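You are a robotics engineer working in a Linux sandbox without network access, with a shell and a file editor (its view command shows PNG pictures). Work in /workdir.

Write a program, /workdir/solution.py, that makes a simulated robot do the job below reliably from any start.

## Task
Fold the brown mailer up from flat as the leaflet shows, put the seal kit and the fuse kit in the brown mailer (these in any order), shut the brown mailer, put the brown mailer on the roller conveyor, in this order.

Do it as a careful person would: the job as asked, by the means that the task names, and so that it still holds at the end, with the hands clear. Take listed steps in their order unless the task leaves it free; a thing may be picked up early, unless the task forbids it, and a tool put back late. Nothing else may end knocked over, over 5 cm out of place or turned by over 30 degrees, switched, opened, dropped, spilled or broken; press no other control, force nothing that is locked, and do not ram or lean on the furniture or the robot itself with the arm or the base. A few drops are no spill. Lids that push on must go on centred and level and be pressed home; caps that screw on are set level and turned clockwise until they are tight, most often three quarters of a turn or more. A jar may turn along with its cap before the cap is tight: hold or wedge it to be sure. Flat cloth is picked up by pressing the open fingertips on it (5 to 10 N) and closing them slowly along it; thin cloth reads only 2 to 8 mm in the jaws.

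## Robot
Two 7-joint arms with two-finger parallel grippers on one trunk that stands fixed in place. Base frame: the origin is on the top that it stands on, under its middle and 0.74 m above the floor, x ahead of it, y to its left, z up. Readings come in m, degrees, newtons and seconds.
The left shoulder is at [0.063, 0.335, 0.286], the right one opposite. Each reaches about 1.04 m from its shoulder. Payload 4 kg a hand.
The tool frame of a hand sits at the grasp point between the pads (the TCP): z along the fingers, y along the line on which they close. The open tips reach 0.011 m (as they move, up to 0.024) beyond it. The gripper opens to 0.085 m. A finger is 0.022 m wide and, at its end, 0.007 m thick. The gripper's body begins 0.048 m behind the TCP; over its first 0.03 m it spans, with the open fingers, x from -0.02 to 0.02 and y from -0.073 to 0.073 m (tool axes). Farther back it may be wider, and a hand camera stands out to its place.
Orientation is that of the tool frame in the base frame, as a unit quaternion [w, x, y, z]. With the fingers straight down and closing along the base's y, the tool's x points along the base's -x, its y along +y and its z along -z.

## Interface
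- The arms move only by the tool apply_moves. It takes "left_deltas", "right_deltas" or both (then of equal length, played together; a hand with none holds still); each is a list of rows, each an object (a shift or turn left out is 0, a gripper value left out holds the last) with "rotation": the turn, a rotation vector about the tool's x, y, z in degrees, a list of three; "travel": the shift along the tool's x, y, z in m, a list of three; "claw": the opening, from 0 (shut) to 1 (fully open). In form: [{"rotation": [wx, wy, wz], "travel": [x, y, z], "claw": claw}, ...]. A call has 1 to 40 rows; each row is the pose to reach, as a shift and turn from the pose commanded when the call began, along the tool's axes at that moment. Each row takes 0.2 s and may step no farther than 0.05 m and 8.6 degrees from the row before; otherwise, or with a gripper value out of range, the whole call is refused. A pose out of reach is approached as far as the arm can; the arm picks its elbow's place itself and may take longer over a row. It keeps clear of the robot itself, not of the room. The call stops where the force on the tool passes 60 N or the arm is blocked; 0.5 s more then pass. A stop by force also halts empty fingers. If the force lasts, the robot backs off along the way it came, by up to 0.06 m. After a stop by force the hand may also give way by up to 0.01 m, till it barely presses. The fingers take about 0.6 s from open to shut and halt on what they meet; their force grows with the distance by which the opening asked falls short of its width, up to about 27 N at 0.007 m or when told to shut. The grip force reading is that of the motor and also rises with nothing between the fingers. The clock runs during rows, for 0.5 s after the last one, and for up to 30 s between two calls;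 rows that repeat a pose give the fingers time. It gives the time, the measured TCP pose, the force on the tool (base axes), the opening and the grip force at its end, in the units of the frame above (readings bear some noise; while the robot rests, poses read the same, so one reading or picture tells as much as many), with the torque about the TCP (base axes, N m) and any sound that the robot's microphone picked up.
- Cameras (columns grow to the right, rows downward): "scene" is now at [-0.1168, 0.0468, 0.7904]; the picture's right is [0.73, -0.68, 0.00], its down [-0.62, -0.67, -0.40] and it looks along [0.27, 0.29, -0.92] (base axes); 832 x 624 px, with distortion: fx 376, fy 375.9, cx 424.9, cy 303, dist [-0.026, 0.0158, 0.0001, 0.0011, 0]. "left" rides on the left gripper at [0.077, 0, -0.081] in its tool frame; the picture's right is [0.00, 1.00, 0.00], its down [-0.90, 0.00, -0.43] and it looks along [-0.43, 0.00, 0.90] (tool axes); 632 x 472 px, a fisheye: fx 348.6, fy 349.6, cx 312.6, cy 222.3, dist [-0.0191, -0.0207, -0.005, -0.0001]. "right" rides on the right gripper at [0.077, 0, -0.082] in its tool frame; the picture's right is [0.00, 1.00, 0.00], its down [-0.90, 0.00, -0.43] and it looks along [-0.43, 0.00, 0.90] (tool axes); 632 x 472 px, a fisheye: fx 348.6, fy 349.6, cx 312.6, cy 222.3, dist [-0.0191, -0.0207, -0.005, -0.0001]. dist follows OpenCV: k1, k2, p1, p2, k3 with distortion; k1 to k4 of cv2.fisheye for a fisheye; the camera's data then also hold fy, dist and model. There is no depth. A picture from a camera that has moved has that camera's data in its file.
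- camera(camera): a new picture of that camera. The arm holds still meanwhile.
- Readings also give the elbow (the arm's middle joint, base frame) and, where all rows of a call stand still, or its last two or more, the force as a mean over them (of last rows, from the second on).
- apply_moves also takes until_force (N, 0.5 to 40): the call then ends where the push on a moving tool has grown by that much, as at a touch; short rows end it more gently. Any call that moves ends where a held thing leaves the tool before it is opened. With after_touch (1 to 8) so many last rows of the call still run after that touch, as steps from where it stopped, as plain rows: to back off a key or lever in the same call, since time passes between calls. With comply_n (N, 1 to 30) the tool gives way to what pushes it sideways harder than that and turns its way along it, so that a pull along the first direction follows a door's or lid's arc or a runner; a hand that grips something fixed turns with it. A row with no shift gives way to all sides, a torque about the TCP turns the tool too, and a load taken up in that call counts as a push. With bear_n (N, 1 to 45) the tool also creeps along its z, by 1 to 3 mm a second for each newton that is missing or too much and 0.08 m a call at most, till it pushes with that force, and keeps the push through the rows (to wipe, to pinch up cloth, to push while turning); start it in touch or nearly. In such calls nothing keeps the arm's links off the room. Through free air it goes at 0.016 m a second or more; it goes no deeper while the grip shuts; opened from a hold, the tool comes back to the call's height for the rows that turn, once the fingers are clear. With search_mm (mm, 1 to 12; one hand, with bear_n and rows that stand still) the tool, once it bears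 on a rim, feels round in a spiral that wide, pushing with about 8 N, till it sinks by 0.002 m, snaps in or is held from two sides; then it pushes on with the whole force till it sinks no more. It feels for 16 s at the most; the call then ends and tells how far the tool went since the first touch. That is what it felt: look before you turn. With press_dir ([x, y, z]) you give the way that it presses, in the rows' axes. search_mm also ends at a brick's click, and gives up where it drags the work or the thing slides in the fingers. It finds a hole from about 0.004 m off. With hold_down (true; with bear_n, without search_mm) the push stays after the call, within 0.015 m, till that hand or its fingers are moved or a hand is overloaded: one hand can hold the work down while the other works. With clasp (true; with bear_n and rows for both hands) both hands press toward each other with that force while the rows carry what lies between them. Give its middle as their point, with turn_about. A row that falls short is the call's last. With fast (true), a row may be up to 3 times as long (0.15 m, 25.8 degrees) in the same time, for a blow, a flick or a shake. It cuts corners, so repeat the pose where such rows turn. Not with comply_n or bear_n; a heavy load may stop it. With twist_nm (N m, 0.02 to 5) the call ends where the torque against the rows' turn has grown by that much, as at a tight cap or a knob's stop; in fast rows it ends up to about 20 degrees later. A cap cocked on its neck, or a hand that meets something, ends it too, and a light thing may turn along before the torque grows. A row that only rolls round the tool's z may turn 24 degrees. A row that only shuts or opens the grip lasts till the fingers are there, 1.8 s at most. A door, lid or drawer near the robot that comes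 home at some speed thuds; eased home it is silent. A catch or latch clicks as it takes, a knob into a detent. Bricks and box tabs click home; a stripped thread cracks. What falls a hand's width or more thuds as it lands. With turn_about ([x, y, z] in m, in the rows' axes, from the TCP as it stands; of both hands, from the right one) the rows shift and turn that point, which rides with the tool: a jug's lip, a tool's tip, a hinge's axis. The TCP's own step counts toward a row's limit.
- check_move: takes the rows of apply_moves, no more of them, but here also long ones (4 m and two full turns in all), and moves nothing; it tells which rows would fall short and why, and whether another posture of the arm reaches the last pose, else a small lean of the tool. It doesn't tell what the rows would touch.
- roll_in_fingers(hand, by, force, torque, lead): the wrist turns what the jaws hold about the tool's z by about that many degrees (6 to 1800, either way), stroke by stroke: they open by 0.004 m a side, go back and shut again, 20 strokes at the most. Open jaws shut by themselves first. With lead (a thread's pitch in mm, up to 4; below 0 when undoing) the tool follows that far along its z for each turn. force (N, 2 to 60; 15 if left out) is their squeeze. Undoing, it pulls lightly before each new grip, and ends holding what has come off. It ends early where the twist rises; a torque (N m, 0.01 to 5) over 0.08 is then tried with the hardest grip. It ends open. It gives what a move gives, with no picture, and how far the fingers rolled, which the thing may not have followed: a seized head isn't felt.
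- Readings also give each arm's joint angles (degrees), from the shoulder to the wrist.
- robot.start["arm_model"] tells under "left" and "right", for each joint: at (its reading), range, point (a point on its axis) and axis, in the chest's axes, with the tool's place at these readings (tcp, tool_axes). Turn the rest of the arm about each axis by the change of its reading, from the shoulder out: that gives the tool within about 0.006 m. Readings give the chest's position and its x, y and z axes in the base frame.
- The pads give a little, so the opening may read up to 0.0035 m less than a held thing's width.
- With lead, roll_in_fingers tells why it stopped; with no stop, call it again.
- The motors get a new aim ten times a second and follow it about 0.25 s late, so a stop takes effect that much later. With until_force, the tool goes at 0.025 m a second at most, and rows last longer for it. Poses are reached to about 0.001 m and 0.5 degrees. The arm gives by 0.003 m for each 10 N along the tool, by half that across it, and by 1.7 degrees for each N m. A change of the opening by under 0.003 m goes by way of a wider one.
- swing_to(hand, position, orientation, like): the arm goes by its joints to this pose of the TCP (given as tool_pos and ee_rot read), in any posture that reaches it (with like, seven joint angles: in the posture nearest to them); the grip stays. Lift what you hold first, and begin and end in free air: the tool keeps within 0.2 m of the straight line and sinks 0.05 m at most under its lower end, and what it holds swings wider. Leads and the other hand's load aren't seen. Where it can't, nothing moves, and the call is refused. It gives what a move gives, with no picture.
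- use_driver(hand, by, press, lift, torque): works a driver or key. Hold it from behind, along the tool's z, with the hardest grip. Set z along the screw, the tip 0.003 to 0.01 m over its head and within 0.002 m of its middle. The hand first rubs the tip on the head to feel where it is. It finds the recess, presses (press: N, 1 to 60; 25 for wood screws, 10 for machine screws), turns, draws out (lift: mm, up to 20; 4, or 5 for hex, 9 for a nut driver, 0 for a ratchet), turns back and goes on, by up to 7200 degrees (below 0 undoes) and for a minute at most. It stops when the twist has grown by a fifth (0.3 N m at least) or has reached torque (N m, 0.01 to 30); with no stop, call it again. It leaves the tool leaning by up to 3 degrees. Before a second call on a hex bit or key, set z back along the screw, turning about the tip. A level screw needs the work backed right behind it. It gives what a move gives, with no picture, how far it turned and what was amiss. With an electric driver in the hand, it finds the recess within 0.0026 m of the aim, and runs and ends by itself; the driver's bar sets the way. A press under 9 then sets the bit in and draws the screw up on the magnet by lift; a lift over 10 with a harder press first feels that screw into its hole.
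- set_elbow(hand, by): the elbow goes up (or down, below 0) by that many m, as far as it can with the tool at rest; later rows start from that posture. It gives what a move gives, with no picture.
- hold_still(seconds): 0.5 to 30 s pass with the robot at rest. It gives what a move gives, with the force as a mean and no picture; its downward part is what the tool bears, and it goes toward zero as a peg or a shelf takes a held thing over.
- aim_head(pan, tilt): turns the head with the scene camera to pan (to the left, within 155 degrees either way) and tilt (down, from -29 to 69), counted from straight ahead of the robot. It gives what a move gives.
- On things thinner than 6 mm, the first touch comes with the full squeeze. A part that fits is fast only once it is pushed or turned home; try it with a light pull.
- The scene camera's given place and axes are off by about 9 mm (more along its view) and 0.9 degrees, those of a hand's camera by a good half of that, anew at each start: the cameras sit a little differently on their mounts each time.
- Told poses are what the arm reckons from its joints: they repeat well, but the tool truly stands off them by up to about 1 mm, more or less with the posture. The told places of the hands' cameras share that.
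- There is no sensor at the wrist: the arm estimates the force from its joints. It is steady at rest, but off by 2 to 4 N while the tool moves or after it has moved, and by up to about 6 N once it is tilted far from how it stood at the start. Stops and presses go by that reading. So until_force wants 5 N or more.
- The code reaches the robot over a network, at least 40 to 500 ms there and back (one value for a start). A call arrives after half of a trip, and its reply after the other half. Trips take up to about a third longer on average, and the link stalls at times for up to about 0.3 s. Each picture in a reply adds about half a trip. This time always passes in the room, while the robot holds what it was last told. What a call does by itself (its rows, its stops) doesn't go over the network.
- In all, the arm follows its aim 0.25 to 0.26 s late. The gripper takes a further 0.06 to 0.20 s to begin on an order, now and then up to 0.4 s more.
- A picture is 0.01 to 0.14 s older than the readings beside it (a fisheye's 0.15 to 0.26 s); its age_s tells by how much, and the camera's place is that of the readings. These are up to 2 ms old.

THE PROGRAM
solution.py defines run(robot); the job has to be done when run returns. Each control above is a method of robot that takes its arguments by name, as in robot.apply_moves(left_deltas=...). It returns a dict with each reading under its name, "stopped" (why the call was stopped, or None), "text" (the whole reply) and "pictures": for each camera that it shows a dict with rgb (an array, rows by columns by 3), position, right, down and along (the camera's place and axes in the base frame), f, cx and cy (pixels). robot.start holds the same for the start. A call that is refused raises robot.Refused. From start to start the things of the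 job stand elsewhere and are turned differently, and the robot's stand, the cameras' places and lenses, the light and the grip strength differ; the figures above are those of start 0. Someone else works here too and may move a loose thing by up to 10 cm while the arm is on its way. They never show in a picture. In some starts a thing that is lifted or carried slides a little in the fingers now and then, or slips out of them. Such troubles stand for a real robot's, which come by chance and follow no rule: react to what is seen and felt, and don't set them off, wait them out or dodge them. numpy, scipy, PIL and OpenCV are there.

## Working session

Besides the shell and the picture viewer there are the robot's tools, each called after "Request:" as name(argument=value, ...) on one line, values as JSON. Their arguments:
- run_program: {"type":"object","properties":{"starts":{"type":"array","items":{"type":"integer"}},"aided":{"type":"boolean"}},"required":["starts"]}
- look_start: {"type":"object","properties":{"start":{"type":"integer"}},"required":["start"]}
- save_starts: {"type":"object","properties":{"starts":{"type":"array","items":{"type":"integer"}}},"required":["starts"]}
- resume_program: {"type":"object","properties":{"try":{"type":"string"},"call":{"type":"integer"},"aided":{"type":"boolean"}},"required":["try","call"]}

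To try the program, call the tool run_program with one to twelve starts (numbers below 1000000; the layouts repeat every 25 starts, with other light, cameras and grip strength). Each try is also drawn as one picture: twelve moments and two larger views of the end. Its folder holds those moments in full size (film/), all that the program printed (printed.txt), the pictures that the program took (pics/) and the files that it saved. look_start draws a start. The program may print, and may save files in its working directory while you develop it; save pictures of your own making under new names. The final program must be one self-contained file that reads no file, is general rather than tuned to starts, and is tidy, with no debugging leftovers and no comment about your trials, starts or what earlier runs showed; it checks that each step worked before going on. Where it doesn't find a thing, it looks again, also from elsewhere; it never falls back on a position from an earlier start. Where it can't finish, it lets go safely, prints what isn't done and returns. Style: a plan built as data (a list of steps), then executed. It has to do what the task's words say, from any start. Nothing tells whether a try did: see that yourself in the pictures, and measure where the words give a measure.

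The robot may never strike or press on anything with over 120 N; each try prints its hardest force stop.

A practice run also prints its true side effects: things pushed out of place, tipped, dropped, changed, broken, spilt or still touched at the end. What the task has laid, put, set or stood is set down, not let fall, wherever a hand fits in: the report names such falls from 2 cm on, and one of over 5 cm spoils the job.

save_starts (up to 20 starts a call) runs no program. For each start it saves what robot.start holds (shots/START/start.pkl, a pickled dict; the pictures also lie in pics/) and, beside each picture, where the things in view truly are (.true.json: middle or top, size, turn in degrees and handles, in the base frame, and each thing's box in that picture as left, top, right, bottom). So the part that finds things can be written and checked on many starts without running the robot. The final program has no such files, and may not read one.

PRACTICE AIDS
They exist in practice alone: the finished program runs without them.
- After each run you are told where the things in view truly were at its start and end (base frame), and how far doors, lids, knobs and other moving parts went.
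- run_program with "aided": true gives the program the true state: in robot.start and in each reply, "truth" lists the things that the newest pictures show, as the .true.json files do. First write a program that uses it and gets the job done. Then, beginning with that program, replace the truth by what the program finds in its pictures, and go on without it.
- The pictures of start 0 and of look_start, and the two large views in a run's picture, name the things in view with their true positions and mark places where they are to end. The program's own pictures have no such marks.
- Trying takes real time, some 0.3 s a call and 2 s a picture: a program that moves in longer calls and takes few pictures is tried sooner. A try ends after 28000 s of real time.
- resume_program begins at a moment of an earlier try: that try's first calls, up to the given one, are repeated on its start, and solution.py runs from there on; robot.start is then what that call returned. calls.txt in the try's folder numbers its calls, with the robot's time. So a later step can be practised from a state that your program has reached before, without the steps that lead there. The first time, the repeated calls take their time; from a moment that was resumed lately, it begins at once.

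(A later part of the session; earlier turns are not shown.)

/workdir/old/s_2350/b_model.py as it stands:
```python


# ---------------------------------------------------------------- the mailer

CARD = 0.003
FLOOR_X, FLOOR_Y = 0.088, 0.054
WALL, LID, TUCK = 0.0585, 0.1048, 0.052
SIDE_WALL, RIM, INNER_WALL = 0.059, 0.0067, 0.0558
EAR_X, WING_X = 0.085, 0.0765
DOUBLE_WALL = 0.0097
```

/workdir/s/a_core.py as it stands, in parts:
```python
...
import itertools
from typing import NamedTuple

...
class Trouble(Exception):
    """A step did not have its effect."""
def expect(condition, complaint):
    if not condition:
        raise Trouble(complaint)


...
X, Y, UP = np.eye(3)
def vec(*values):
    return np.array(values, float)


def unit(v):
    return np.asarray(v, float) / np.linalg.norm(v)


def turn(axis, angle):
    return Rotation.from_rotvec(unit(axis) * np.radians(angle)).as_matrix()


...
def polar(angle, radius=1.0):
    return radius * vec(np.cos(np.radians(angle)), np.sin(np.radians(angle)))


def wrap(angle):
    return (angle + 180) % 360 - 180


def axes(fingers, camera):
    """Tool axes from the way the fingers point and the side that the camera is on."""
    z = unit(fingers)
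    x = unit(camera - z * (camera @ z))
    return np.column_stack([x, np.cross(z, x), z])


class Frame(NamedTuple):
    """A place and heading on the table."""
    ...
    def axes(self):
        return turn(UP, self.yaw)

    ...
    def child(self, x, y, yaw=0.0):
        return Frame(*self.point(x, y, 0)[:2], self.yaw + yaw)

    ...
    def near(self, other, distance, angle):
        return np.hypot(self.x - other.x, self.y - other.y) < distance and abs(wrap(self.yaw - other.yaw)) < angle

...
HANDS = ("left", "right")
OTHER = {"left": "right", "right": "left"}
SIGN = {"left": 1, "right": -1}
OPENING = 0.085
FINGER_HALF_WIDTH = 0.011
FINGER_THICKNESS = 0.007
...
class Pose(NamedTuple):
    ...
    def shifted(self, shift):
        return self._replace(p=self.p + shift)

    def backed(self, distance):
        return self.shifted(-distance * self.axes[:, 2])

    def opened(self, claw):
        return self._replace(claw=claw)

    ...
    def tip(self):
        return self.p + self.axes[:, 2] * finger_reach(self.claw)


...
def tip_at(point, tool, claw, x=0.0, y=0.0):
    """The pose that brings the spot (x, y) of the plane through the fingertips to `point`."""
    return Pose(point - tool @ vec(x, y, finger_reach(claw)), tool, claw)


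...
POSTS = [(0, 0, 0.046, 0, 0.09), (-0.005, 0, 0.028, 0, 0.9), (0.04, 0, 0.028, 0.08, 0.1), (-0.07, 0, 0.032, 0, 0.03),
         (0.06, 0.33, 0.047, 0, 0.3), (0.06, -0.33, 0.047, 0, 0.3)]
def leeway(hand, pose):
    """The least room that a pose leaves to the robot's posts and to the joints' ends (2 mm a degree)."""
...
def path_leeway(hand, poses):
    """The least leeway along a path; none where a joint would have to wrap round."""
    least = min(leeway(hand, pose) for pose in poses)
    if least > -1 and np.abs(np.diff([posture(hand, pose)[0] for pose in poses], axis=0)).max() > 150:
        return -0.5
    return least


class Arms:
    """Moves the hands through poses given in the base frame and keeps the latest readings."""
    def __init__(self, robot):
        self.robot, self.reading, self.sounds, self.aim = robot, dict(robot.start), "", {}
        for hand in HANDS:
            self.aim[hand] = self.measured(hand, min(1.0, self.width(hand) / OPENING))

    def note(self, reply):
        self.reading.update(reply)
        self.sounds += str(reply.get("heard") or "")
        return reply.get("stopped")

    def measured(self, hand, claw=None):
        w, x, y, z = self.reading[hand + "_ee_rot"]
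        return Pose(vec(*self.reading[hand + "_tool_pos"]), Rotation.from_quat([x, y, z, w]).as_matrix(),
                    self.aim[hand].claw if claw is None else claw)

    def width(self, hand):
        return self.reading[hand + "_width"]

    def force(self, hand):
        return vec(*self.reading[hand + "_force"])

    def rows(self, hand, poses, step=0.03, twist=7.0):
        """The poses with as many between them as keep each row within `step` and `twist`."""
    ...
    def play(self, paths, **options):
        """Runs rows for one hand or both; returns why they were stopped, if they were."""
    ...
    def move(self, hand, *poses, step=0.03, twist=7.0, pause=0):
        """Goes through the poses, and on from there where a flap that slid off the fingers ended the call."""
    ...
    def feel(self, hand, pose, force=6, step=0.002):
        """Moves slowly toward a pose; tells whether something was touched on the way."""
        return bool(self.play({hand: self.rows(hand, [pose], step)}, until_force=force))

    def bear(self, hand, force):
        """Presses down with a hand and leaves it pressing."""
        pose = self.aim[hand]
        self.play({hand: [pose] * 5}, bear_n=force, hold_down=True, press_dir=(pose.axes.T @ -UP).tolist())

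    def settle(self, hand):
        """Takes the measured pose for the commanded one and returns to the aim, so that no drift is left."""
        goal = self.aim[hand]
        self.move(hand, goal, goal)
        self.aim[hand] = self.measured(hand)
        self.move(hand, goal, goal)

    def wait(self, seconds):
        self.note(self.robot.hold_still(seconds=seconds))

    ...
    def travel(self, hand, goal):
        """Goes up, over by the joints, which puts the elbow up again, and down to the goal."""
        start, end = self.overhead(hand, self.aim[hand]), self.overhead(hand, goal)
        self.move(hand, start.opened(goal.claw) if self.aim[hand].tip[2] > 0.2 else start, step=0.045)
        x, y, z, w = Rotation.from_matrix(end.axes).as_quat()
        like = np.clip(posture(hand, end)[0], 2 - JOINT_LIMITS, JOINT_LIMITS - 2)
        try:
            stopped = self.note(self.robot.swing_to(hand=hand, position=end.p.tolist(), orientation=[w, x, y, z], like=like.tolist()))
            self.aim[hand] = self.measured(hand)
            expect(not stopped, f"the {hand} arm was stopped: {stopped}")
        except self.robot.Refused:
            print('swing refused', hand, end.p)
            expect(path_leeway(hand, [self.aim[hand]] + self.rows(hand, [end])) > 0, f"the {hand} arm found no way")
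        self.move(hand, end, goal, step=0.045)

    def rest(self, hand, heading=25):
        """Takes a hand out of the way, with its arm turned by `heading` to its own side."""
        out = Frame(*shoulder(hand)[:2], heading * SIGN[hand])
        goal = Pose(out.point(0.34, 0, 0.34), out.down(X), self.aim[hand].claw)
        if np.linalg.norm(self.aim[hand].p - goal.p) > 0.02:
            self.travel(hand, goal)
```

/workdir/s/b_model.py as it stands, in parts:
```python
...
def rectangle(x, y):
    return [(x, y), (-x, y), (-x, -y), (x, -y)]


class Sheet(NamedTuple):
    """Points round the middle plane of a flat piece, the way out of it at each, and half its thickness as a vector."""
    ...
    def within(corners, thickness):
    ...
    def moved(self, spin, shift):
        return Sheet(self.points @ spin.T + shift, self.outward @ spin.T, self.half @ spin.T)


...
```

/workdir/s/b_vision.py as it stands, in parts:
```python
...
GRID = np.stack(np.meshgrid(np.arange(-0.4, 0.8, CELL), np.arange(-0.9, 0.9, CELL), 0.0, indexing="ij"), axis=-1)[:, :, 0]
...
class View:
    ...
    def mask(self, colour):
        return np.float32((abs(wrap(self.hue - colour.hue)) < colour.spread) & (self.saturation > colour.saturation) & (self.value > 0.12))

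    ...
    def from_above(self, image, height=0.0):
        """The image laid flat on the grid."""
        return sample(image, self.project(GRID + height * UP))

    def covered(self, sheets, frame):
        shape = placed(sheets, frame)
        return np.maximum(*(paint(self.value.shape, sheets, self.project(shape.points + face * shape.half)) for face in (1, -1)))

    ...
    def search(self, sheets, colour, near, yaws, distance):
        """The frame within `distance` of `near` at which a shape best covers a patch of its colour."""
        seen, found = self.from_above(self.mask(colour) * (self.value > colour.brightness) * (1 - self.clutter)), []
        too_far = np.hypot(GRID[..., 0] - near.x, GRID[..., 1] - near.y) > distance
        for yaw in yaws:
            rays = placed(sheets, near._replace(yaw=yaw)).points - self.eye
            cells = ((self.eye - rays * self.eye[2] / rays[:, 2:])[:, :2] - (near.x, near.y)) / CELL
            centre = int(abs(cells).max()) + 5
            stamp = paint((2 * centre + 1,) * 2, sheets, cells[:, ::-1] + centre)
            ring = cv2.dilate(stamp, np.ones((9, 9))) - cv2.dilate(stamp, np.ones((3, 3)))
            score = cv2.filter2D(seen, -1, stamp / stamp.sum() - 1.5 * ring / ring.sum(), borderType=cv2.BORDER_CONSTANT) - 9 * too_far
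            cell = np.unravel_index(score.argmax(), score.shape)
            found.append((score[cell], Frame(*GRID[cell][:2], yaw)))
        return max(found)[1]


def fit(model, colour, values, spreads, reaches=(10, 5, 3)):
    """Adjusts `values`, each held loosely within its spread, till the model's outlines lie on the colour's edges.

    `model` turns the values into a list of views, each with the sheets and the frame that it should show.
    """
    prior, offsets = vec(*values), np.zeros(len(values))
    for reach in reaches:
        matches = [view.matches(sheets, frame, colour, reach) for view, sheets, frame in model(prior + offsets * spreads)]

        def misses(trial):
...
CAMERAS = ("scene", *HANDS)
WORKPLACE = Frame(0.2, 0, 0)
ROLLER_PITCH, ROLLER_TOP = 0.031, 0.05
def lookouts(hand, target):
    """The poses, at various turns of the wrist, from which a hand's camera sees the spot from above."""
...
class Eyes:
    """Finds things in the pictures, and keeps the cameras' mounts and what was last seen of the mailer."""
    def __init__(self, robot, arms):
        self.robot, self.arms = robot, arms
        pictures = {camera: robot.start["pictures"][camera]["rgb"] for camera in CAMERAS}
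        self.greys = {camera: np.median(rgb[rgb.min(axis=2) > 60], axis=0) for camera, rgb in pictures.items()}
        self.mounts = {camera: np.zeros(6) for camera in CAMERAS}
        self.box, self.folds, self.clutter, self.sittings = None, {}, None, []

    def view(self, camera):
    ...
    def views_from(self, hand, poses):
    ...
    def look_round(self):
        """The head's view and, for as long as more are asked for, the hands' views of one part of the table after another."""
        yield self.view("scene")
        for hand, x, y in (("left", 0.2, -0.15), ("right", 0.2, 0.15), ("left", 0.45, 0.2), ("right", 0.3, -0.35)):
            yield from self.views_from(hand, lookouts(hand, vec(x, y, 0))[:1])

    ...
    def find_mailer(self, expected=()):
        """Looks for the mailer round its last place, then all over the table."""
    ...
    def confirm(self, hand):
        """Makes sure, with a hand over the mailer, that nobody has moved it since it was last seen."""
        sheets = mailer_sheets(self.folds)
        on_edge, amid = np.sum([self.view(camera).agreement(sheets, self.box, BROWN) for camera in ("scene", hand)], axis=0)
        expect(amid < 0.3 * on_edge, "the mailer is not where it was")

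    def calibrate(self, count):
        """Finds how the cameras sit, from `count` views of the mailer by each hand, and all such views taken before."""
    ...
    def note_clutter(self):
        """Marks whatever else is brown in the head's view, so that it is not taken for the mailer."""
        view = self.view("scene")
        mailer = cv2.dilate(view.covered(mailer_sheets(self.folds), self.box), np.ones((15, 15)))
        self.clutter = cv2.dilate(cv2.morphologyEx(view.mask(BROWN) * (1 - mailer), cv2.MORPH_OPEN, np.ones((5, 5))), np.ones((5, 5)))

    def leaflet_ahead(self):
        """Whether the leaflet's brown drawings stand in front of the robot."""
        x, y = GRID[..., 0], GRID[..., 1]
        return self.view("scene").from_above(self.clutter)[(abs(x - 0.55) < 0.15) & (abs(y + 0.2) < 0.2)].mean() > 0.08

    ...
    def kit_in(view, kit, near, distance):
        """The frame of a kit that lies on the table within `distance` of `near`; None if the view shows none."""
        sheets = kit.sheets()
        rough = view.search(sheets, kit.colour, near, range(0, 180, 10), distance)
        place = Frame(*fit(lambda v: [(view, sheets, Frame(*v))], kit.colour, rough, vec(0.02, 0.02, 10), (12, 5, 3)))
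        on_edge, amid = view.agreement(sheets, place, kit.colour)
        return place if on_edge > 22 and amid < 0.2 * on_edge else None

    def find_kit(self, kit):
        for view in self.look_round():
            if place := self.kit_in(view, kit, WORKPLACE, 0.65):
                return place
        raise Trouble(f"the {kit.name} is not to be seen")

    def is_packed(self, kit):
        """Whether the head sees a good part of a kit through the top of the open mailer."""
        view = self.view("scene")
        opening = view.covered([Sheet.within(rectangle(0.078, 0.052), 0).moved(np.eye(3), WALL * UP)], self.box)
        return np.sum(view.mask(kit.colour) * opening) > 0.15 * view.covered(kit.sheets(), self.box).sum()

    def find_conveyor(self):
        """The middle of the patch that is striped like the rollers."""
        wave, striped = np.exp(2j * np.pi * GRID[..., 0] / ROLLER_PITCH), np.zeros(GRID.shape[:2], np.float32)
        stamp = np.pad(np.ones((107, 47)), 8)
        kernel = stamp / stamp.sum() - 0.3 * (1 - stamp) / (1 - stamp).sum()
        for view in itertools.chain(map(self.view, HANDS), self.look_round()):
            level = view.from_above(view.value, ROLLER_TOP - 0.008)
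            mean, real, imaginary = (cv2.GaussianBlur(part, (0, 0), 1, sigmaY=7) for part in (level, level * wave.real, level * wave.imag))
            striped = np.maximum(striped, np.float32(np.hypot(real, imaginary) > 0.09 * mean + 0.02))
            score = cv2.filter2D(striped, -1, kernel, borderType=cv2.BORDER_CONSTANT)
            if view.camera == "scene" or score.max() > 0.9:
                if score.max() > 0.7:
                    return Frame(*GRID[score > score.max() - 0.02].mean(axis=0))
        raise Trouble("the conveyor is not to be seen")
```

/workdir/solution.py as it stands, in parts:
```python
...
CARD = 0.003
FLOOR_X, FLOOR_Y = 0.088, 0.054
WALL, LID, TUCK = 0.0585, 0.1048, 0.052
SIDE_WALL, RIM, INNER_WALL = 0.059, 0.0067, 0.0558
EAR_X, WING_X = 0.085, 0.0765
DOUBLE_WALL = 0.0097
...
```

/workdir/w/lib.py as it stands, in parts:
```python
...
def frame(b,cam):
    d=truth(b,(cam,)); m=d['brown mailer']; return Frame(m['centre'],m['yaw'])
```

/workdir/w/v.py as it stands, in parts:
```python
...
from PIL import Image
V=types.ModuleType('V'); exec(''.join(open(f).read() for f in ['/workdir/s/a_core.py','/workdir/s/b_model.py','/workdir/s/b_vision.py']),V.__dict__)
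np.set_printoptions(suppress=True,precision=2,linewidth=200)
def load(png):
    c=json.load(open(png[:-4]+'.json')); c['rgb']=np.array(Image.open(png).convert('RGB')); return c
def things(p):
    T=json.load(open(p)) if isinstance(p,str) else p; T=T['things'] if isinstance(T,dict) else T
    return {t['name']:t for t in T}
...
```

```bash
cd /workdir; mkdir -p old/s_0005 && cp s/*.py old/s_0005/; python3 - <<'E'
import sys; sys.path.insert(0,'w')
from v import *
for s in range(25):
    T=things(glob.glob(f'shots/{s}/pics/*scene.true.json')[0])
    for c in ('left','right'):
        for k,v in things(glob.glob(f'shots/{s}/pics/*{c}.true.json')[0]).items(): T.setdefault(k,v)
    o=[]
    for n in T:
        if 'mailer ' in n: continue
        t=T[n]; p=t.get('centre') or t.get('top')
        o.append(f"{n[:6]} {p[0]:.3f},{p[1]:.3f},{t.get('yaw')}")
    st=pickle.load(open(f'shots/{s}/start.pkl','rb'))
    print(s,' | '.join(sorted(o)), '| L',np.round(st['left_tool_pos'],2),'R',np.round(st['right_tool_pos'],2))
print(T['roller conveyor'])
E
```

```text
0 brown  0.171,0.153,78.0 | first  0.237,0.575,None | fuse k 0.030,-0.098,157.0 | roller 0.035,0.575,90.0 | seal k 0.188,-0.173,84.0 | second 0.206,0.575,None | third  0.175,0.575,None | L [0.43 0.45 0.27] R [0.37 0.04 0.29]
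1 brown  0.204,0.208,114.0 | fifth  0.163,0.575,None | first  0.287,0.575,None | fourth 0.194,0.575,None | fuse k 0.256,-0.137,-140.0 | roller 0.085,0.575,90.0 | seal k 0.238,-0.241,-17.0 | second 0.256,0.575,None | sixth  0.132,0.575,None | third  0.225,0.575,None | L [0.4  0.49 0.29] R [0.38 0.02 0.32]
2 brown  0.007,-0.169,-101.0 | eighth 0.180,-0.575,None | eleven 0.273,-0.575,None | fourte 0.366,-0.575,None | fuse k 0.235,0.134,-106.0 | leafle 0.442,-0.133,-93.0 | ninth  0.211,-0.575,None | roller 0.165,-0.575,-90.0 | seal k 0.086,0.112,-26.0 | sevent 0.149,-0.575,None | sixth  0.118,-0.575,None | tenth  0.242,-0.575,None | thirte 0.335,-0.575,None | twelft 0.304,-0.575,None | L [ 0.45 -0.08  0.31] R [ 0.39 -0.49  0.31]
3 brown  0.033,-0.165,-100.0 | eighth 0.180,-0.575,None | eleven 0.273,-0.575,None | fifth  0.087,-0.575,None | fourte 0.366,-0.575,None | fuse k 0.182,0.060,-37.0 | leafle 0.468,-0.208,-98.0 | ninth  0.211,-0.575,None | roller 0.165,-0.575,-90.0 | seal k 0.016,0.155,-8.0 | sevent 0.149,-0.575,None | sixth  0.118,-0.575,None | tenth  0.242,-0.575,None | thirte 0.335,-0.575,None | twelft 0.304,-0.575,None | L [ 0.54 -0.    0.32] R [ 0.42 -0.58  0.29]
4 brown  0.209,0.224,89.0 | fifth  0.113,0.575,None | first  0.237,0.575,None | fourth 0.144,0.575,None | fuse k 0.202,-0.207,18.0 | roller 0.035,0.575,90.0 | seal k 0.023,-0.112,112.0 | second 0.206,0.575,None | third  0.175,0.575,None | L [0.36 0.56 0.34] R [0.38 0.02 0.26]
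5 brown  0.204,0.269,113.0 | first  0.287,0.625,None | fuse k 0.086,-0.198,-12.0 | roller 0.085,0.625,90.0 | seal k 0.245,-0.077,-50.0 | second 0.256,0.625,None | L [0.37 0.4  0.33] R [0.37 0.05 0.24]
6 brown  0.276,0.264,89.0 | first  0.287,0.625,None | fuse k 0.131,-0.151,-84.0 | roller 0.085,0.625,90.0 | seal k 0.242,-0.097,-35.0 | second 0.256,0.625,None | L [0.39 0.49 0.3 ] R [0.37 0.04 0.26]
7 brown  0.227,0.272,55.0 | first  0.287,0.625,None | fuse k 0.061,-0.151,-14.0 | roller 0.085,0.625,90.0 | seal k 0.286,-0.132,-98.0 | second 0.256,0.625,None | third  0.225,0.625,None | L [0.5  0.52 0.25] R [0.37 0.06 0.3 ]
8 brown  0.245,0.203,94.0 | fifth  0.163,0.625,None | first  0.287,0.625,None | fourth 0.194,0.625,None | fuse k 0.114,-0.093,96.0 | roller 0.085,0.625,90.0 | seal k 0.252,-0.099,68.0 | second 0.256,0.625,None | third  0.225,0.625,None | L [0.46 0.56 0.31] R [0.38 0.03 0.34]
9 brown  0.242,0.232,73.0 | fifth  0.163,0.625,None | first  0.287,0.625,None | fourth 0.194,0.625,None | fuse k 0.281,-0.095,59.0 | roller 0.085,0.625,90.0 | seal k 0.103,-0.105,1.0 | second 0.256,0.625,None | third  0.225,0.625,None | L [0.36 0.53 0.34] R [0.37 0.05 0.33]
10 brown  0.220,0.190,128.0 | first  0.287,0.625,None | fourth 0.194,0.625,None | fuse k 0.034,-0.141,77.0 | roller 0.085,0.625,90.0 | seal k 0.240,-0.120,-69.0 | second 0.256,0.625,None | third  0.225,0.625,None | L [0.44 0.61 0.27] R [0.38 0.   0.26]
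11 brown  0.232,0.229,108.0 | first  0.287,0.575,None | fourth 0.194,0.575,None | fuse k 0.107,-0.181,89.0 | roller 0.085,0.575,90.0 | seal k 0.240,-0.045,115.0 | second 0.256,0.575,None | third  0.225,0.575,None | L [0.39 0.52 0.33] R [0.37 0.04 0.25]
12 brown  0.085,0.165,122.0 | fifth  0.113,0.575,None | first  0.237,0.575,None | fourth 0.144,0.575,None | fuse k 0.191,-0.096,31.0 | roller 0.035,0.575,90.0 | seal k 0.143,-0.224,117.0 | second 0.206,0.575,None | sixth  0.082,0.575,None | third  0.175,0.575,None | L [0.44 0.61 0.27] R [0.38 0.02 0.31]
13 brown  0.176,0.229,88.0 | fifth  0.113,0.575,None | first  0.237,0.575,None | fourth 0.144,0.575,None | fuse k 0.102,-0.153,15.0 | roller 0.035,0.575,90.0 | seal k 0.203,-0.069,6.0 | second 0.206,0.575,None | third  0.175,0.575,None | L [0.42 0.63 0.28] R [0.38 0.01 0.28]
14 brown  0.275,0.244,64.0 | fifth  0.213,0.625,None | first  0.337,0.625,None | fourth 0.244,0.625,None | fuse k 0.171,-0.174,75.0 | roller 0.135,0.625,90.0 | seal k 0.335,-0.172,-89.0 | second 0.306,0.625,None | sixth  0.182,0.625,None | third  0.275,0.625,None | L [0.36 0.56 0.34] R [0.38 0.02 0.29]
15 brown  0.210,0.275,86.0 | fifth  0.163,0.625,None | first  0.287,0.625,None | fourth 0.194,0.625,None | fuse k -0.004,-0.131,42.0 | roller 0.085,0.625,90.0 | seal k 0.186,-0.122,11.0 | second 0.256,0.625,None | sixth  0.132,0.625,None | third  0.225,0.625,None | L [0.42 0.62 0.3 ] R [0.37 0.06 0.33]
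16 brown  0.103,0.162,105.0 | first  0.237,0.575,None | fourth 0.144,0.575,None | fuse k 0.046,-0.106,3.0 | roller 0.035,0.575,90.0 | seal k 0.231,-0.125,-150.0 | second 0.206,0.575,None | third  0.175,0.575,None | L [0.49 0.56 0.29] R [0.37 0.04 0.28]
17 brown  0.121,0.161,63.0 | fifth  0.113,0.575,None | first  0.237,0.575,None | fourth 0.144,0.575,None | fuse k 0.226,-0.005,-116.0 | roller 0.035,0.575,90.0 | seal k 0.032,-0.175,2.0 | second 0.206,0.575,None | third  0.175,0.575,None | L [0.42 0.56 0.3 ] R [0.38 0.01 0.25]
18 brown  0.192,0.214,104.0 | fifth  0.163,0.625,None | first  0.287,0.625,None | fourth 0.194,0.625,None | fuse k 0.260,-0.080,-95.0 | roller 0.085,0.625,90.0 | seal k 0.157,-0.125,-16.0 | second 0.256,0.625,None | third  0.225,0.625,None | L [0.38 0.47 0.32] R [0.37 0.04 0.34]
19 brown  0.049,-0.164,-79.0 | eleven 0.273,-0.575,None | fourte 0.366,-0.575,None | fuse k 0.161,0.064,106.0 | leafle 0.475,-0.188,-95.0 | ninth  0.211,-0.575,None | roller 0.165,-0.575,-90.0 | seal k -0.004,0.151,118.0 | tenth  0.242,-0.575,None | thirte 0.335,-0.575,None | twelft 0.304,-0.575,None | L [ 0.38 -0.02  0.26] R [ 0.39 -0.55  0.34]
20 brown  0.114,0.156,112.0 | first  0.187,0.575,None | fourth 0.094,0.575,None | fuse k 0.012,-0.108,-163.0 | roller -0.015,0.575,90.0 | seal k 0.174,-0.165,-53.0 | second 0.156,0.575,None | third  0.125,0.575,None | L [0.45 0.6  0.28] R [0.37 0.04 0.32]
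21 brown  0.232,0.156,60.0 | fifth  0.213,0.575,None | first  0.337,0.575,None | fourth 0.244,0.575,None | fuse k 0.259,-0.268,-109.0 | roller 0.135,0.575,90.0 | seal k 0.171,-0.124,174.0 | second 0.306,0.575,None | third  0.275,0.575,None | L [0.42 0.46 0.28] R [0.38 0.   0.26]
22 brown  0.217,0.152,112.0 | fifth  0.213,0.575,None | first  0.337,0.575,None | fourth 0.244,0.575,None | fuse k 0.153,-0.103,-75.0 | roller 0.135,0.575,90.0 | seal k 0.292,-0.174,-92.0 | second 0.306,0.575,None | third  0.275,0.575,None | L [0.39 0.55 0.34] R [0.37 0.05 0.27]
23 brown  0.174,0.169,107.0 | first  0.237,0.575,None | fuse k 0.026,-0.101,22.0 | roller 0.035,0.575,90.0 | seal k 0.184,-0.190,-121.0 | second 0.206,0.575,None | third  0.175,0.575,None | L [0.48 0.53 0.34] R [0.37 0.04 0.28]
24 brown  0.203,0.161,88.0 | first  0.237,0.575,None | fourth 0.144,0.575,None | fuse k 0.084,-0.107,-111.0 | roller 0.035,0.575,90.0 | seal k 0.160,-0.252,-121.0 | second 0.206,0.575,None | third  0.175,0.575,None | L [0.46 0.53 0.33] R [0.38 0.02 0.33]
{'name': 'roller conveyor', 'top': [0.035, 0.575, 0.05], 'size': [0.216, 0.43], 'yaw': 90.0}
```

```bash
cd /workdir; python3 - <<'E'
import re
# ---- core
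p='s/a_core.py'; s=open(p).read()
s=s.replace("""        self.robot, self.reading, self.sounds, self.aim = robot, dict(robot.start), "", {}
""","""        self.robot, self.reading, self.sounds, self.aim, self.pressing = robot, dict(robot.start), "", {}, None
""")
s=s.replace("""        pose = self.aim[hand]
        self.play({hand: [pose] * 5}, bear_n""","""        pose, self.pressing = self.aim[hand], hand
        self.play({hand: [pose] * 5}, bear_n""")
s=s.replace("            print('swing refused', hand, end.p)\n","")
s+='''
    def let_go(self):
        """Takes the pressing hand off the work."""
        hand, self.pressing = self.pressing, None
        pose = self.measured(hand).shifted(0.015 * UP)
        self.move(hand, pose, pose)
        self.aim[hand] = self.measured(hand)
        self.move(hand, pose.backed(0.11))

    def release(self, hand):
        """Breaks off whatever a hand is doing: sets down what it carries, opens it a little and draws it back."""
        pose = self.aim[hand] = self.measured(hand)
        if self.width(hand) > pose.claw * OPENING + 0.03:
            self.feel(hand, pose.shifted(-pose.tip[2] * UP), 5)
        if pose.tip[2] < 0.25:
            loose = self.aim[hand].opened(min(1.0, (self.width(hand) + 0.01) / OPENING))
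            self.play({hand: self.rows(hand, [loose] * 4 + [loose.backed(0.08)], step=0.015)})

    def withdraw(self, broken_off=False):
        """Takes both hands out of the way, the one that presses last."""
        free = [hand for hand in HANDS if hand != self.pressing]
        for hand in free if broken_off else ():
            self.release(hand)
        for hand in sorted(free, key=lambda hand: -self.aim[hand].p[2]):
            self.rest(hand)
        if holder := self.pressing:
            self.let_go()
            self.rest(holder)
'''
open(p,'w').write(s)

# ---- vision
p='s/b_vision.py'; s=open(p).read()
a=s.index("    def find_conveyor(self):")
s=s[:a]+'''    def find_conveyor(self):
        """Finds the rollers roughly from the head, then exactly from a hand above them."""
        rough = next((place for score, place in (view.rollers() for view in self.look_round()) if score > 0.3), None)
        expect(rough, "the conveyor is not to be seen")
        hand = max(HANDS, key=lambda hand: SIGN[hand] * rough.y)
        for pose in sorted(lookouts(hand, rough.point(0.05, 0, ROLLER_TOP)), key=lambda pose: -SIGN[hand] * pose.axes[1, 0])[:9:3]:
            score, place = self.views_from(hand, [pose])[0].rollers()
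            if score > 0.7:
                return place
        raise Trouble("the conveyor is not to be seen as a whole")

    def is_on_conveyor(self, place):
        """Whether the mailer's lid is seen over this place on the rollers."""
        top = [Sheet.within(rectangle(WING_X, FLOOR_Y), 0).moved(np.eye(3), (ROLLER_TOP + WALL) * UP)]
        return any(np.sum(view.mask(BROWN) * view.covered(top, place)) > 0.6 * max(500, view.covered(top, place).sum())
                   for view in map(self.view, CAMERAS))
'''
s=s.replace('''        return max(found)[1]

''','''        return max(found)[1]

    def rollers(self):
        """How much of a conveyor's top is seen striped like its rollers, at best, and the middle of that top."""
        level, wave = self.from_above(self.value, ROLLER_TOP - 0.008), np.exp(2j * np.pi * GRID[..., 0] / ROLLER_PITCH)
        mean, real, imaginary = (cv2.GaussianBlur(part, (0, 0), 1, sigmaY=7) for part in (level, level * wave.real, level * wave.imag))
        framed = cv2.erode(self.from_above(np.ones_like(self.value), ROLLER_TOP - 0.008), np.ones((15, 1)))
        striped, stamp = framed * (np.hypot(real, imaginary) > 0.09 * mean + 0.02), np.pad(np.ones((107, 47)), 8)
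        score = cv2.filter2D(striped, -1, stamp / stamp.sum() - 0.3 * (1 - stamp) / (1 - stamp).sum(), borderType=cv2.BORDER_CONSTANT)
        return score.max(), Frame(*GRID[score > score.max() - 0.02].mean(axis=0))

''')
s=s.replace('''        self.box, self.folds, self.clutter, self.sittings = None, {}, None, []
''','''        self.box, self.folds, self.kits, self.clutter, self.sittings = None, {}, {}, None, []
''')
s=s.replace('''            if place := self.kit_in(view, kit, WORKPLACE, 0.65):
                return place
''','''            if place := self.kit_in(view, kit, WORKPLACE, 0.65):
                self.kits[kit] = place
                return place
''')
open(p,'w').write(s)
E
cat > s/c_fold.py <<'E'


# ---------------------------------------------------------------- folding

# Card keeps about 0.6 of a fold that is held for a while, so each crease is taken well beyond its place.
CREASE_SECONDS = 15
ROLL_Y = -0.015
LEDGE_CLAW = 0.55
LEDGE_OFFSET = OPENING / 2 * LEDGE_CLAW + FINGER_THICKNESS / 2


def on_panel(lengths, angles):
    """Reach, height and slope at the end of a chain of panels, on the outer face of the last one."""
    slopes = np.cumsum(angles)
    reach, height = sum(polar(slope, length) for length, slope in zip(lengths, slopes))
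    down, out = polar(slopes[-1], CARD / 2)
    return reach + out, CARD / 2 + height - down, slopes[-1]


def hold(arms, eyes, hand, pose, force=35):
    """Sets the fingertips on the mailer in this pose and leaves them pressing there."""
    above = pose.shifted(0.009 * UP)
    arms.travel(hand, above.backed(0.1))
    arms.move(hand, above.backed(0.07))
    eyes.confirm(hand)
    touched_early = arms.feel(hand, above, 8)
    expect(not touched_early and arms.feel(hand, above.shifted(-0.022 * UP)), "the holding hand did not land where it should")
    arms.bear(hand, force)
    eyes.confirm(hand)


class Flap:
    """A flat flap that one hand lifts off the table: it lies along -y of `hinge` and is `length` long.

    The first finger to touch it is the one toward `first` times x of `hinge`.
    """

    def __init__(self, arms, hand, hinge, length, first=1):
        self.arms, self.hand, self.hinge, self.length, self.first = arms, hand, hinge, length, first
        self.tool = hinge.down(-Y)

    def finger(self, which, reach, height, lean=0.0, roll=0.0, yaw=0.0):
        """The pose that has the leading edge of a fingertip (first +1, second -1, 0 between them) at this spot."""
        across, offset = self.hinge.way(1, 0, 0), which * self.first * LEDGE_OFFSET
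        tool = turn(across, lean) @ turn(self.hinge.way(0, -1, 0), self.first * roll) @ turn(UP, self.first * yaw) @ self.tool
        return tip_at(self.hinge.point(offset, -reach, height), tool, LEDGE_CLAW,
                      -FINGER_HALF_WIDTH, offset * np.sign(self.tool[:, 1] @ across))

    def get_under(self):
        """One fingertip pushes on the cut edge and raises it by friction; the other slips in below."""
        arms, hand, edge = self.arms, self.hand, self.length
        arms.travel(hand, self.finger(1, edge + 0.008, 0.08, yaw=6))
        arms.move(hand, self.finger(1, edge + 0.008, 0.006, yaw=6))
        arms.settle(hand)
        for _ in range(2):
            arms.feel(hand, self.finger(1, edge + 0.008, -0.003, yaw=6), 5)
            low = max(arms.measured(hand).tip[2], -0.001) + 0.0005
            if low < 0.0017:
                break
        expect(low < 0.0027, "the fingers came down on the flap, not beside it")
        beside = self.finger(1, edge + 0.008, low, yaw=6)
        arms.move(hand, beside, beside)
        if arms.feel(hand, self.finger(1, edge - 0.007, low, yaw=6), 5, step=0.001):
            self.hinge = self.hinge.child(0, (arms.measured(hand).p - beside.p) @ self.hinge.way(0, 1, 0) - 0.006)
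        edge -= 0.0038
        arms.move(hand, self.finger(1, edge, low, yaw=6), step=0.003, pause=1)
        arms.move(hand, self.finger(1, edge, low + 0.0095, roll=9, yaw=6), self.finger(1, edge, low + 0.0095, roll=9),
                  self.finger(-1, edge, low + 0.001, roll=9, yaw=-6), step=0.002, twist=2)

    def lifting(self, reach, height, lean, progress, depth):
        """A pose with the second finger `depth` under the edge; the hand comes square as `progress` goes to 1."""
        left = 1 - min(1.0, progress)
        return self.finger(-1, reach - 0.003 * left, height, lean, 9 * left, -6 * left).backed(-depth)


def front_wall_hold(box):
    return tip_at(box.point(0, 0.025, CARD), box.down(Y, 0, 11), 1.0)


def front_wall_room(box, hand):
    """The leeway that both arms and the ears have if this hand raises the front wall here."""
    flap = Flap(None, hand, box.child(0, -FLOOR_Y), WALL)
    poses = [flap.finger(1, WALL + 0.008, 0, yaw=6), flap.finger(-1, WALL, 0, roll=9, yaw=-6),
             flap.finger(0, 0.03, 0.05, lean=22), flap.finger(0, -0.043, 0.02, lean=22)]
    ears = np.array([box.point(x, y, 0) for x in (-0.133, -0.1, 0.1, 0.133) for y in (-0.11, -0.08, -0.05, -0.02, 0)])
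    free = min(np.hypot(ears[:, 0] - x, ears[:, 1] - y).min() - radius for x, y, radius, _, _ in POSTS)
    return min(free, leeway(OTHER[hand], front_wall_hold(box)), *(leeway(hand, pose) for pose in poses))


def raise_front_wall(arms, eyes, hand):
    flap = Flap(arms, hand, eyes.box.child(0, -FLOOR_Y), WALL)

    def pushing(angle):
        return flap.finger(0, *on_panel([0.047], [angle])[:2], lean=22)

    expect(front_wall_room(eyes.box, hand) > 0, "there is no room to raise the front wall")
    hold(arms, eyes, OTHER[hand], front_wall_hold(eyes.box), 30)
    flap.get_under()
    arms.move(hand, *[flap.lifting(*(polar(a, WALL) + vec(0, CARD / 2)), min(22, 0.6 * (a - 10)), (a - 10) / 30, 0.009)
                      for a in range(20, 71, 10)], step=0.004, twist=3)
    arms.move(hand, *map(pushing, np.linspace(80, 157, 12)))
    arms.wait(CREASE_SECONDS)
    arms.move(hand, *map(pushing, np.linspace(150, 70, 8)), pushing(70).shifted(0.08 * UP))


def raise_back_wall(arms, eyes, hand):
    """Lifts the wall by the far end of the lid, lets it sink back, and then folds it over from low behind."""
    box = eyes.box
    flap = Flap(arms, hand, box.child(0, FLOOR_Y, 180), WALL + LID + TUCK - 0.0003)

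    def lifting(angle, depth):
        reach, height, slope = on_panel((WALL, LID, TUCK), (angle, min(0.42 * angle, 13), min(0.12 * angle, 3)))
        lean = min(1.2 * slope, 35)
        if slope < 90 - lean:
            return flap.lifting(reach, height + CARD / 2, lean, slope / 16, depth)
        return flap.lifting(*(vec(reach, height) - polar(slope, depth)), lean, 1, 0)

    def pushing(angle, radius=0.046):
        reach, height, _ = on_panel([radius], [angle])
        tool = turn(flap.hinge.way(1, 0, 0), np.interp(angle, (60, 150), (43, 35))) @ flap.tool
        return tip_at(flap.hinge.point(0, -reach, height), tool, 0, -FINGER_HALF_WIDTH)

    hold(arms, eyes, OTHER[hand], tip_at(box.point(0, -0.018, CARD), box.down(-Y, 0, -15), 1.0), 30)
    if eyes.folds.get("back", 0) < 30:
        flap.get_under()
        arms.move(hand, *[lifting(a, 0.011 + 0.0001 * a) for a in (4, 8, 12, 16, 20, 25, 30, 35, *np.linspace(40, 98, 9))],
                  step=0.02, twist=3)
        arms.move(hand, *[lifting(a, 0.02) for a in np.linspace(90, 20, 8)])
    else:
        arms.travel(hand, pushing(15, 0.25))
    arms.move(hand, pushing(20, 0.22), pushing(7, 0.17), pushing(28), step=0.015)
    arms.move(hand, *map(pushing, np.linspace(32, 166, 28)))
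    arms.wait(CREASE_SECONDS)
    arms.move(hand, *map(pushing, np.linspace(160, 55, 10)), pushing(25, 0.06), pushing(8, 0.17), pushing(15, 0.25), pushing(40, 0.31))


def floor_hold(box, side, away, lean):
    """The pose that holds the floor down, `away` from its middle, while the other hand works at one end."""
    return tip_at(box.point(-away * side, 0.01, CARD), box.down(-side * X - 0.75 * Y, -lean * side, 4), 0)


def fold_ears(arms, eyes, hand, side):
    """Swings the two ears of one end inward, pushing low down with the shut fingers."""
    box = eyes.box

    def at(x, y, z):
        return tip_at(box.point(side * x, y, z), box.down(-Y, side * 44, np.interp(y, (-0.06, 0.02), (10, 0))), 0)

    def pushing(wall, angle):
        cos, sin = polar(angle)
        off = CARD / 2 + 0.005 * abs(sin) + FINGER_HALF_WIDTH * abs(cos)
        return at(EAR_X + 0.039 * cos + off * sin, wall * (FLOOR_Y - 0.039 * sin + off * cos), 0.009)

    hold(arms, eyes, OTHER[hand], floor_hold(box, side, 0.02, 0))
    arms.travel(hand, at(0.15, -0.04, 0.1))
    for wall in (-1, 1):
        arms.move(hand, at(0.152, wall * 0.06, 0.02), at(0.15, wall * 0.106, 0.015), at(0.117, wall * 0.106, 0.009))
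        arms.move(hand, *[pushing(wall, a) for a in np.linspace(-20, 155, 22)], pause=15)
        arms.move(hand, *[pushing(wall, a) for a in np.linspace(155, 70, 8)], at(0.14, 0, 0.02))
    arms.move(hand, at(0.15, 0, 0.1))


def raise_side(arms, box, hand, side):
    """Stands the outer wall up against the ears and breaks the two creases at its top."""
    length = SIDE_WALL + RIM + INNER_WALL + 0.002
    flap = Flap(arms, hand, box.child(side * FLOOR_X, 0, 90 * side), length, -side)
    flap.get_under()
    arms.move(hand, *[flap.lifting(*(polar(a, length) + vec(0, CARD / 2)), min(a / 2, 15), a / 20, 0.012)
                      for a in (8, 12, 16, 20, 30, 40, 50, 60, 70)], step=0.008, twist=3)
    folds = ((80, 0, 0.047), (90, 0, 0.047), (93, 10, 0.047), (93, 25, 0.047), (93, 45, 0.047), (93, 60, 0.04),
             (93, 70, 0.03), (93, 80, 0.022), (93, 90, 0.018))
    arms.move(hand, *[flap.finger(0, *on_panel((SIDE_WALL, RIM, out), (wall, top / 2, top / 2))[:2], lean=15)
                      for wall, top, out in folds], step=0.005, pause=2)
    pose = arms.aim[hand]
    arms.move(hand, *[pose.shifted(box.way(side * x, 0, z)) for x, z in ((0, 0.04), (0.03, 0.06), (0.09, 0.06))], step=0.01)


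def roll_side(arms, box, hand, side):
    """With the jaws astride the wall, combs the inner wall down and pinches it against the outer one."""
    outside = FLOOR_X + CARD / 2

    def astride(x, z, lean, gap, back=0.0):
        tool = box.down(Y, lean * side)
        inner = np.sign(tool[:, 1] @ box.way(-side, 0, 0))
        return tip_at(box.point(side * x, ROLL_Y, z), tool, gap / OPENING, 0, inner * (gap / 2 + back))

    def folding(wall, top, out, clear=0.0):
        reach, height, slope = on_panel((SIDE_WALL, RIM, out), (wall, top / 2, top / 2))
        return astride(FLOOR_X + reach + clear, height + clear, 15, 0.06, np.interp(slope, (150, 180), (FINGER_THICKNESS, 0)))

    arms.travel(hand, folding(45, 50, 0.04, 0.04))
    arms.move(hand, folding(45, 50, 0.04), folding(60, 60, 0.04), folding(75, 70, 0.035), folding(88, 80, 0.03), step=0.008)
    comb = ((0.06, 0.064, 15, 0.105), (0.062, 0.06, 14, 0.094), (0.062, 0.054, 9, 0.09), (0.06, 0.044, 4, outside),
            (0.059, 0.034, 0, outside), (0.058, 0.014, 0, outside))
    arms.move(hand, *[astride(x, z, lean, outer - x) for x, z, lean, outer in comb], step=0.003)
    for z, gap in ((0.015, 0.024), (0.016, 0.016), (0.017, 0.008), (0.018, 0)):
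        held = max(min(gap + 0.004, arms.width(hand)), DOUBLE_WALL)
        arms.move(hand, astride(outside - held, z, 0, held).opened(gap / OPENING), step=0.003, pause=2)
    expect(0.007 < arms.width(hand) < 0.013, "the inner wall did not come down against the outer one")


def latch_side(arms, box, hand, side):
    """Strokes the pinched inner wall down, and presses on its rim, till the tabs click into the floor."""
    tool = box.down(Y)

    def astride(z, gap):
        middle = box.point(side * (FLOOR_X + CARD / 2 - DOUBLE_WALL / 2), ROLL_Y, z)
        return tip_at(middle, tool, DOUBLE_WALL / OPENING).opened(gap / OPENING)

    def on_rim(z):
        return tip_at(box.point(side * 0.079, ROLL_Y, z), tool, 0)

    for _ in range(3):
        arms.move(hand, astride(0.009, 0), step=0.002, pause=2)
        arms.move(hand, astride(0.009, 0.005), astride(0.007, 0.005), astride(0.007, 0.008), step=0.001, pause=3)
        arms.move(hand, astride(0.012, 0.03), pause=2)
        arms.move(hand, astride(0.085, 0.03))
        arms.move(hand, on_rim(0.085), pause=2)
        arms.move(hand, on_rim(0.066), on_rim(0.053), step=0.003, pause=2)
        arms.move(hand, on_rim(0.085))
        if arms.sounds.count("click") >= 2:
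            return
        arms.move(hand, astride(0.085, 0.05), pause=1)
        arms.move(hand, astride(0.018, 0.05), astride(0.018, 0), pause=4)
    raise Trouble("the tabs did not click home")


def fold_side(arms, eyes, hand, side):
    """Makes the double wall at one end."""
    hold(arms, eyes, OTHER[hand], floor_hold(eyes.box, side, 0.04, 6))
    if eyes.folds.get(("inner", side), 0) < 15 or eyes.folds["outer", side] < 30:
        raise_side(arms, eyes.box, hand, side)
    roll_side(arms, eyes.box, hand, side)
    latch_side(arms, eyes.box, hand, side)


class Lid(NamedTuple):
    """The lid's axes when it is `angle` forward of upright: across it, off its inner face, and along it."""
    box: Frame
    angle: float

    @staticmethod
    def seen_by(eyes):
        return Lid(eyes.box, eyes.folds["back"] + eyes.folds["lid"] - 90)

    def way(self, across, off, along):
        return self.box.axes @ turn(X, self.angle) @ vec(across, -off, along)

    def point(self, across, off, along):
        return self.box.point(0, FLOOR_Y + 0.001, CARD / 2 + WALL) + self.way(across, off, along)

    def from_side(self, side, out, off, along, gap, back=0.0):
        """The pose astride an end of the lid, with a spot of the fingertip before it, `back` behind its pad, at this place.

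        `out` counts from the wing's crease, `off` from the lid's middle plane and `along` from the lid's own crease.
        """
        cos, sin = polar(35)
        tool = axes(-self.way(side * cos, 0, sin), self.way(side * sin, 0, -cos))
        front = np.sign(tool[:, 1] @ self.way(0, 1, 0))
        return tip_at(self.point(side * (WING_X + out), off, along), tool, gap / OPENING, -FINGER_HALF_WIDTH, front * (gap / 2 + back))


def crease_tuck(arms, eyes, hand, side):
    """While the other hand pinches the lid by one end, the shut fingers swing the tuck flap round."""
    lid, holder, tool = Lid.seen_by(eyes), OTHER[hand], eyes.box.down(Y, 0, 20)

    def astride(out, gap):
        return lid.from_side(side, out, gap / 2, 0.062, gap)

    def swinging(angle, radius=0.04):
        out, off = polar(angle, radius) + polar(angle - 90, CARD / 2)
        edge = np.interp(angle, (70, 110), (-FINGER_HALF_WIDTH, FINGER_HALF_WIDTH))
        return tip_at(lid.point(side * 0.025, off, LID + out), tool, 0, edge)

    arms.travel(holder, astride(0.08, 0.05))
    eyes.confirm(holder)
    arms.move(holder, astride(-0.019, 0.05), step=0.015)
    arms.move(holder, astride(-0.019, CARD).opened(0), pause=4)
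    expect(0.001 < arms.width(holder) < 0.005, "the lid is not between the fingers")
    arms.travel(hand, swinging(-15, 0.09))
    arms.move(hand, swinging(-25), step=0.015)
    arms.move(hand, *map(swinging, np.linspace(3, 132, 20)), step=0.005, pause=14)
    arms.move(hand, *map(swinging, np.linspace(125, 50, 8)), swinging(30, 0.09))
    arms.move(holder, astride(-0.019, 0.04), pause=2)
    arms.move(holder, astride(0.08, 0.04), step=0.015)


def crease_wing(arms, eyes, hand, side):
    """One finger swings the wing round, allowing for the lid's give; then the jaws press it back toward the lid."""
    box, lid = eyes.box, Lid.seen_by(eyes)

    def pose(out, off, gap, back=0.0, give=0.0):
        return lid._replace(angle=lid.angle + give).from_side(side, out, off, 0.042, gap, back)

    def swinging(angle):
        out, off = polar(angle, np.interp(angle, (0, 100), (0.038, 0.032))) + polar(angle - 90, CARD / 2)
        return pose(out, off, np.interp(angle, (0, 90), (0.005, 0.06)), np.interp(angle, (60, 120), (FINGER_THICKNESS, 0)),
                    np.interp(angle, (0, 30, 60, 90, 130), (10, 20, 22, 14, 5)))

    hold(arms, eyes, OTHER[hand], tip_at(box.point(-0.035 * side, -0.016, CARD), box.down(-side * X + 0.2 * Y, -7 * side, -2), 0))
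    arms.travel(hand, pose(0.11, -0.026, 0.005))
    arms.move(hand, pose(0.038, -0.026, 0.005), step=0.015)
    arms.move(hand, *map(swinging, np.linspace(0, 135, 24)), pose(-0.033, 0.02, 0.03), step=0.005)
    arms.move(hand, pose(-0.033, 0.0105, 0.012), step=0.003, pause=20)
    arms.move(hand, pose(-0.033, 0.06, 0.08), step=0.006, pause=2)
    arms.move(hand, pose(0.06, 0.06, 0.08), step=0.015)


def shut_lid(arms, eyes, hand, side):
    """While the other hand holds the rim at one end, one finger pushes the lid over and the other guides the tuck flap in."""
    box, lid, across = eyes.box, Lid.seen_by(eyes), -side * 0.012

    def jaws(lean):
        tool = box.down(-side * X, 0, lean)
        return tool, np.sign(tool[:, 1] @ box.way(0, 1, 0))

    def pushing(angle, along, gap=OPENING):
        tool, rear = jaws(np.clip(-angle, 0, 25))
        return tip_at(Lid(box, angle).point(across, -CARD / 2, along), tool, gap / OPENING, 0, rear * gap / 2)

    def tucking(angle, tuck, radius, lean):
        now, (tool, rear) = Lid(box, angle), jaws(lean)
        out, off = polar(tuck, radius) + polar(tuck - 90, CARD / 2)
        gap = (off + CARD / 2) / (rear * tool[:, 1] @ now.way(0, -1, 0))
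        return tip_at(now.point(across, off, LID + out), tool, gap / OPENING, 0, -rear * gap / 2)

    start = min(lid.angle, 50) - 14
    arms.travel(hand, pushing(start, 0.088).backed(0.09))
    on_rim = tip_at(box.point(side * 0.0845, -0.01, 0.0625), box.down(side * X, 29 * side, 24), 0, -FINGER_HALF_WIDTH)
    hold(arms, eyes, OTHER[hand], on_rim, 20)
    arms.move(hand, pushing(start, 0.088))
    arms.move(hand, *[pushing(a, 0.088) for a in np.linspace(start, 56, 22)], step=0.008)
    arms.move(hand, pushing(56, 0.088, 0.05), pause=1)
    for fold in ((56, 55, 0.034, 0), (57, 75, 0.034, 0), (58, 95, 0.033, -3), (58, 114, 0.031, -5), (63, 112, 0.029, -5),
                 (69, 106, 0.026, -5)):
        arms.move(hand, tucking(*fold), step=0.003, pause=2)
    for push in ((70, 0.05, 0.075), (78, 0.07, 0.06), (86, 0.075, 0.052), (92, 0.075, 0.052)):
        arms.move(hand, pushing(*push), step=0.004, pause=1)
    arms.let_go()
    arms.wait(8)
    arms.move(hand, arms.aim[hand].shifted(0.06 * UP), step=0.01)
E
cat > s/d_pack.py <<'E'


# ---------------------------------------------------------------- moving the mailer on the table

def drag_once(arms, box, shift):
    """Presses on the flat blank and strokes it by `shift`; it follows by a bit under half of that."""
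    def stroke(along, yaw, lean):
        start = box.point(0, along, CARD) - 0.27 * shift
        return [tip_at(start + part * shift, Frame(0, 0, yaw).down(X, lean), 0) for part in np.linspace(0, 1, 5)]

    hand, *choice = max(itertools.product(HANDS, (0, 0.03, 0.083), range(0, 360, 45), (0, -20, 20)),
                        key=lambda c: min(0.025, path_leeway(c[0], stroke(*c[1:]))) - c[1] / 20 - abs(c[3]) / 5000)
    start = stroke(*choice)[0]
    arms.travel(hand, start.shifted(0.02 * UP))
    expect(arms.feel(hand, start.shifted(-0.005 * UP)), "the fingers did not meet the blank")
    pose = arms.aim[hand]
    arms.play({hand: arms.rows(hand, [pose, pose.shifted(shift)], step=0.008)}, bear_n=8, press_dir=(pose.axes.T @ -UP).tolist())
    arms.move(hand, arms.aim[hand].shifted(0.05 * UP))


def drag_blank(arms, eyes, hand, spot):
    """Draws the flat blank toward a spot, till it is there or `hand` has room to raise its front wall."""
    for _ in range(8):
        need = vec(*spot, 0) - eyes.box.point(0, 0, 0)
        if np.linalg.norm(need) < 0.012 or front_wall_room(eyes.box, hand) > 0.015:
            return
        drag_once(arms, eyes.box, unit(need) * min(0.19, np.linalg.norm(need) / 0.45))
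        arms.withdraw()
        eyes.find_mailer()
    raise Trouble("the blank does not follow the fingers")


def slide(arms, eyes, stops):
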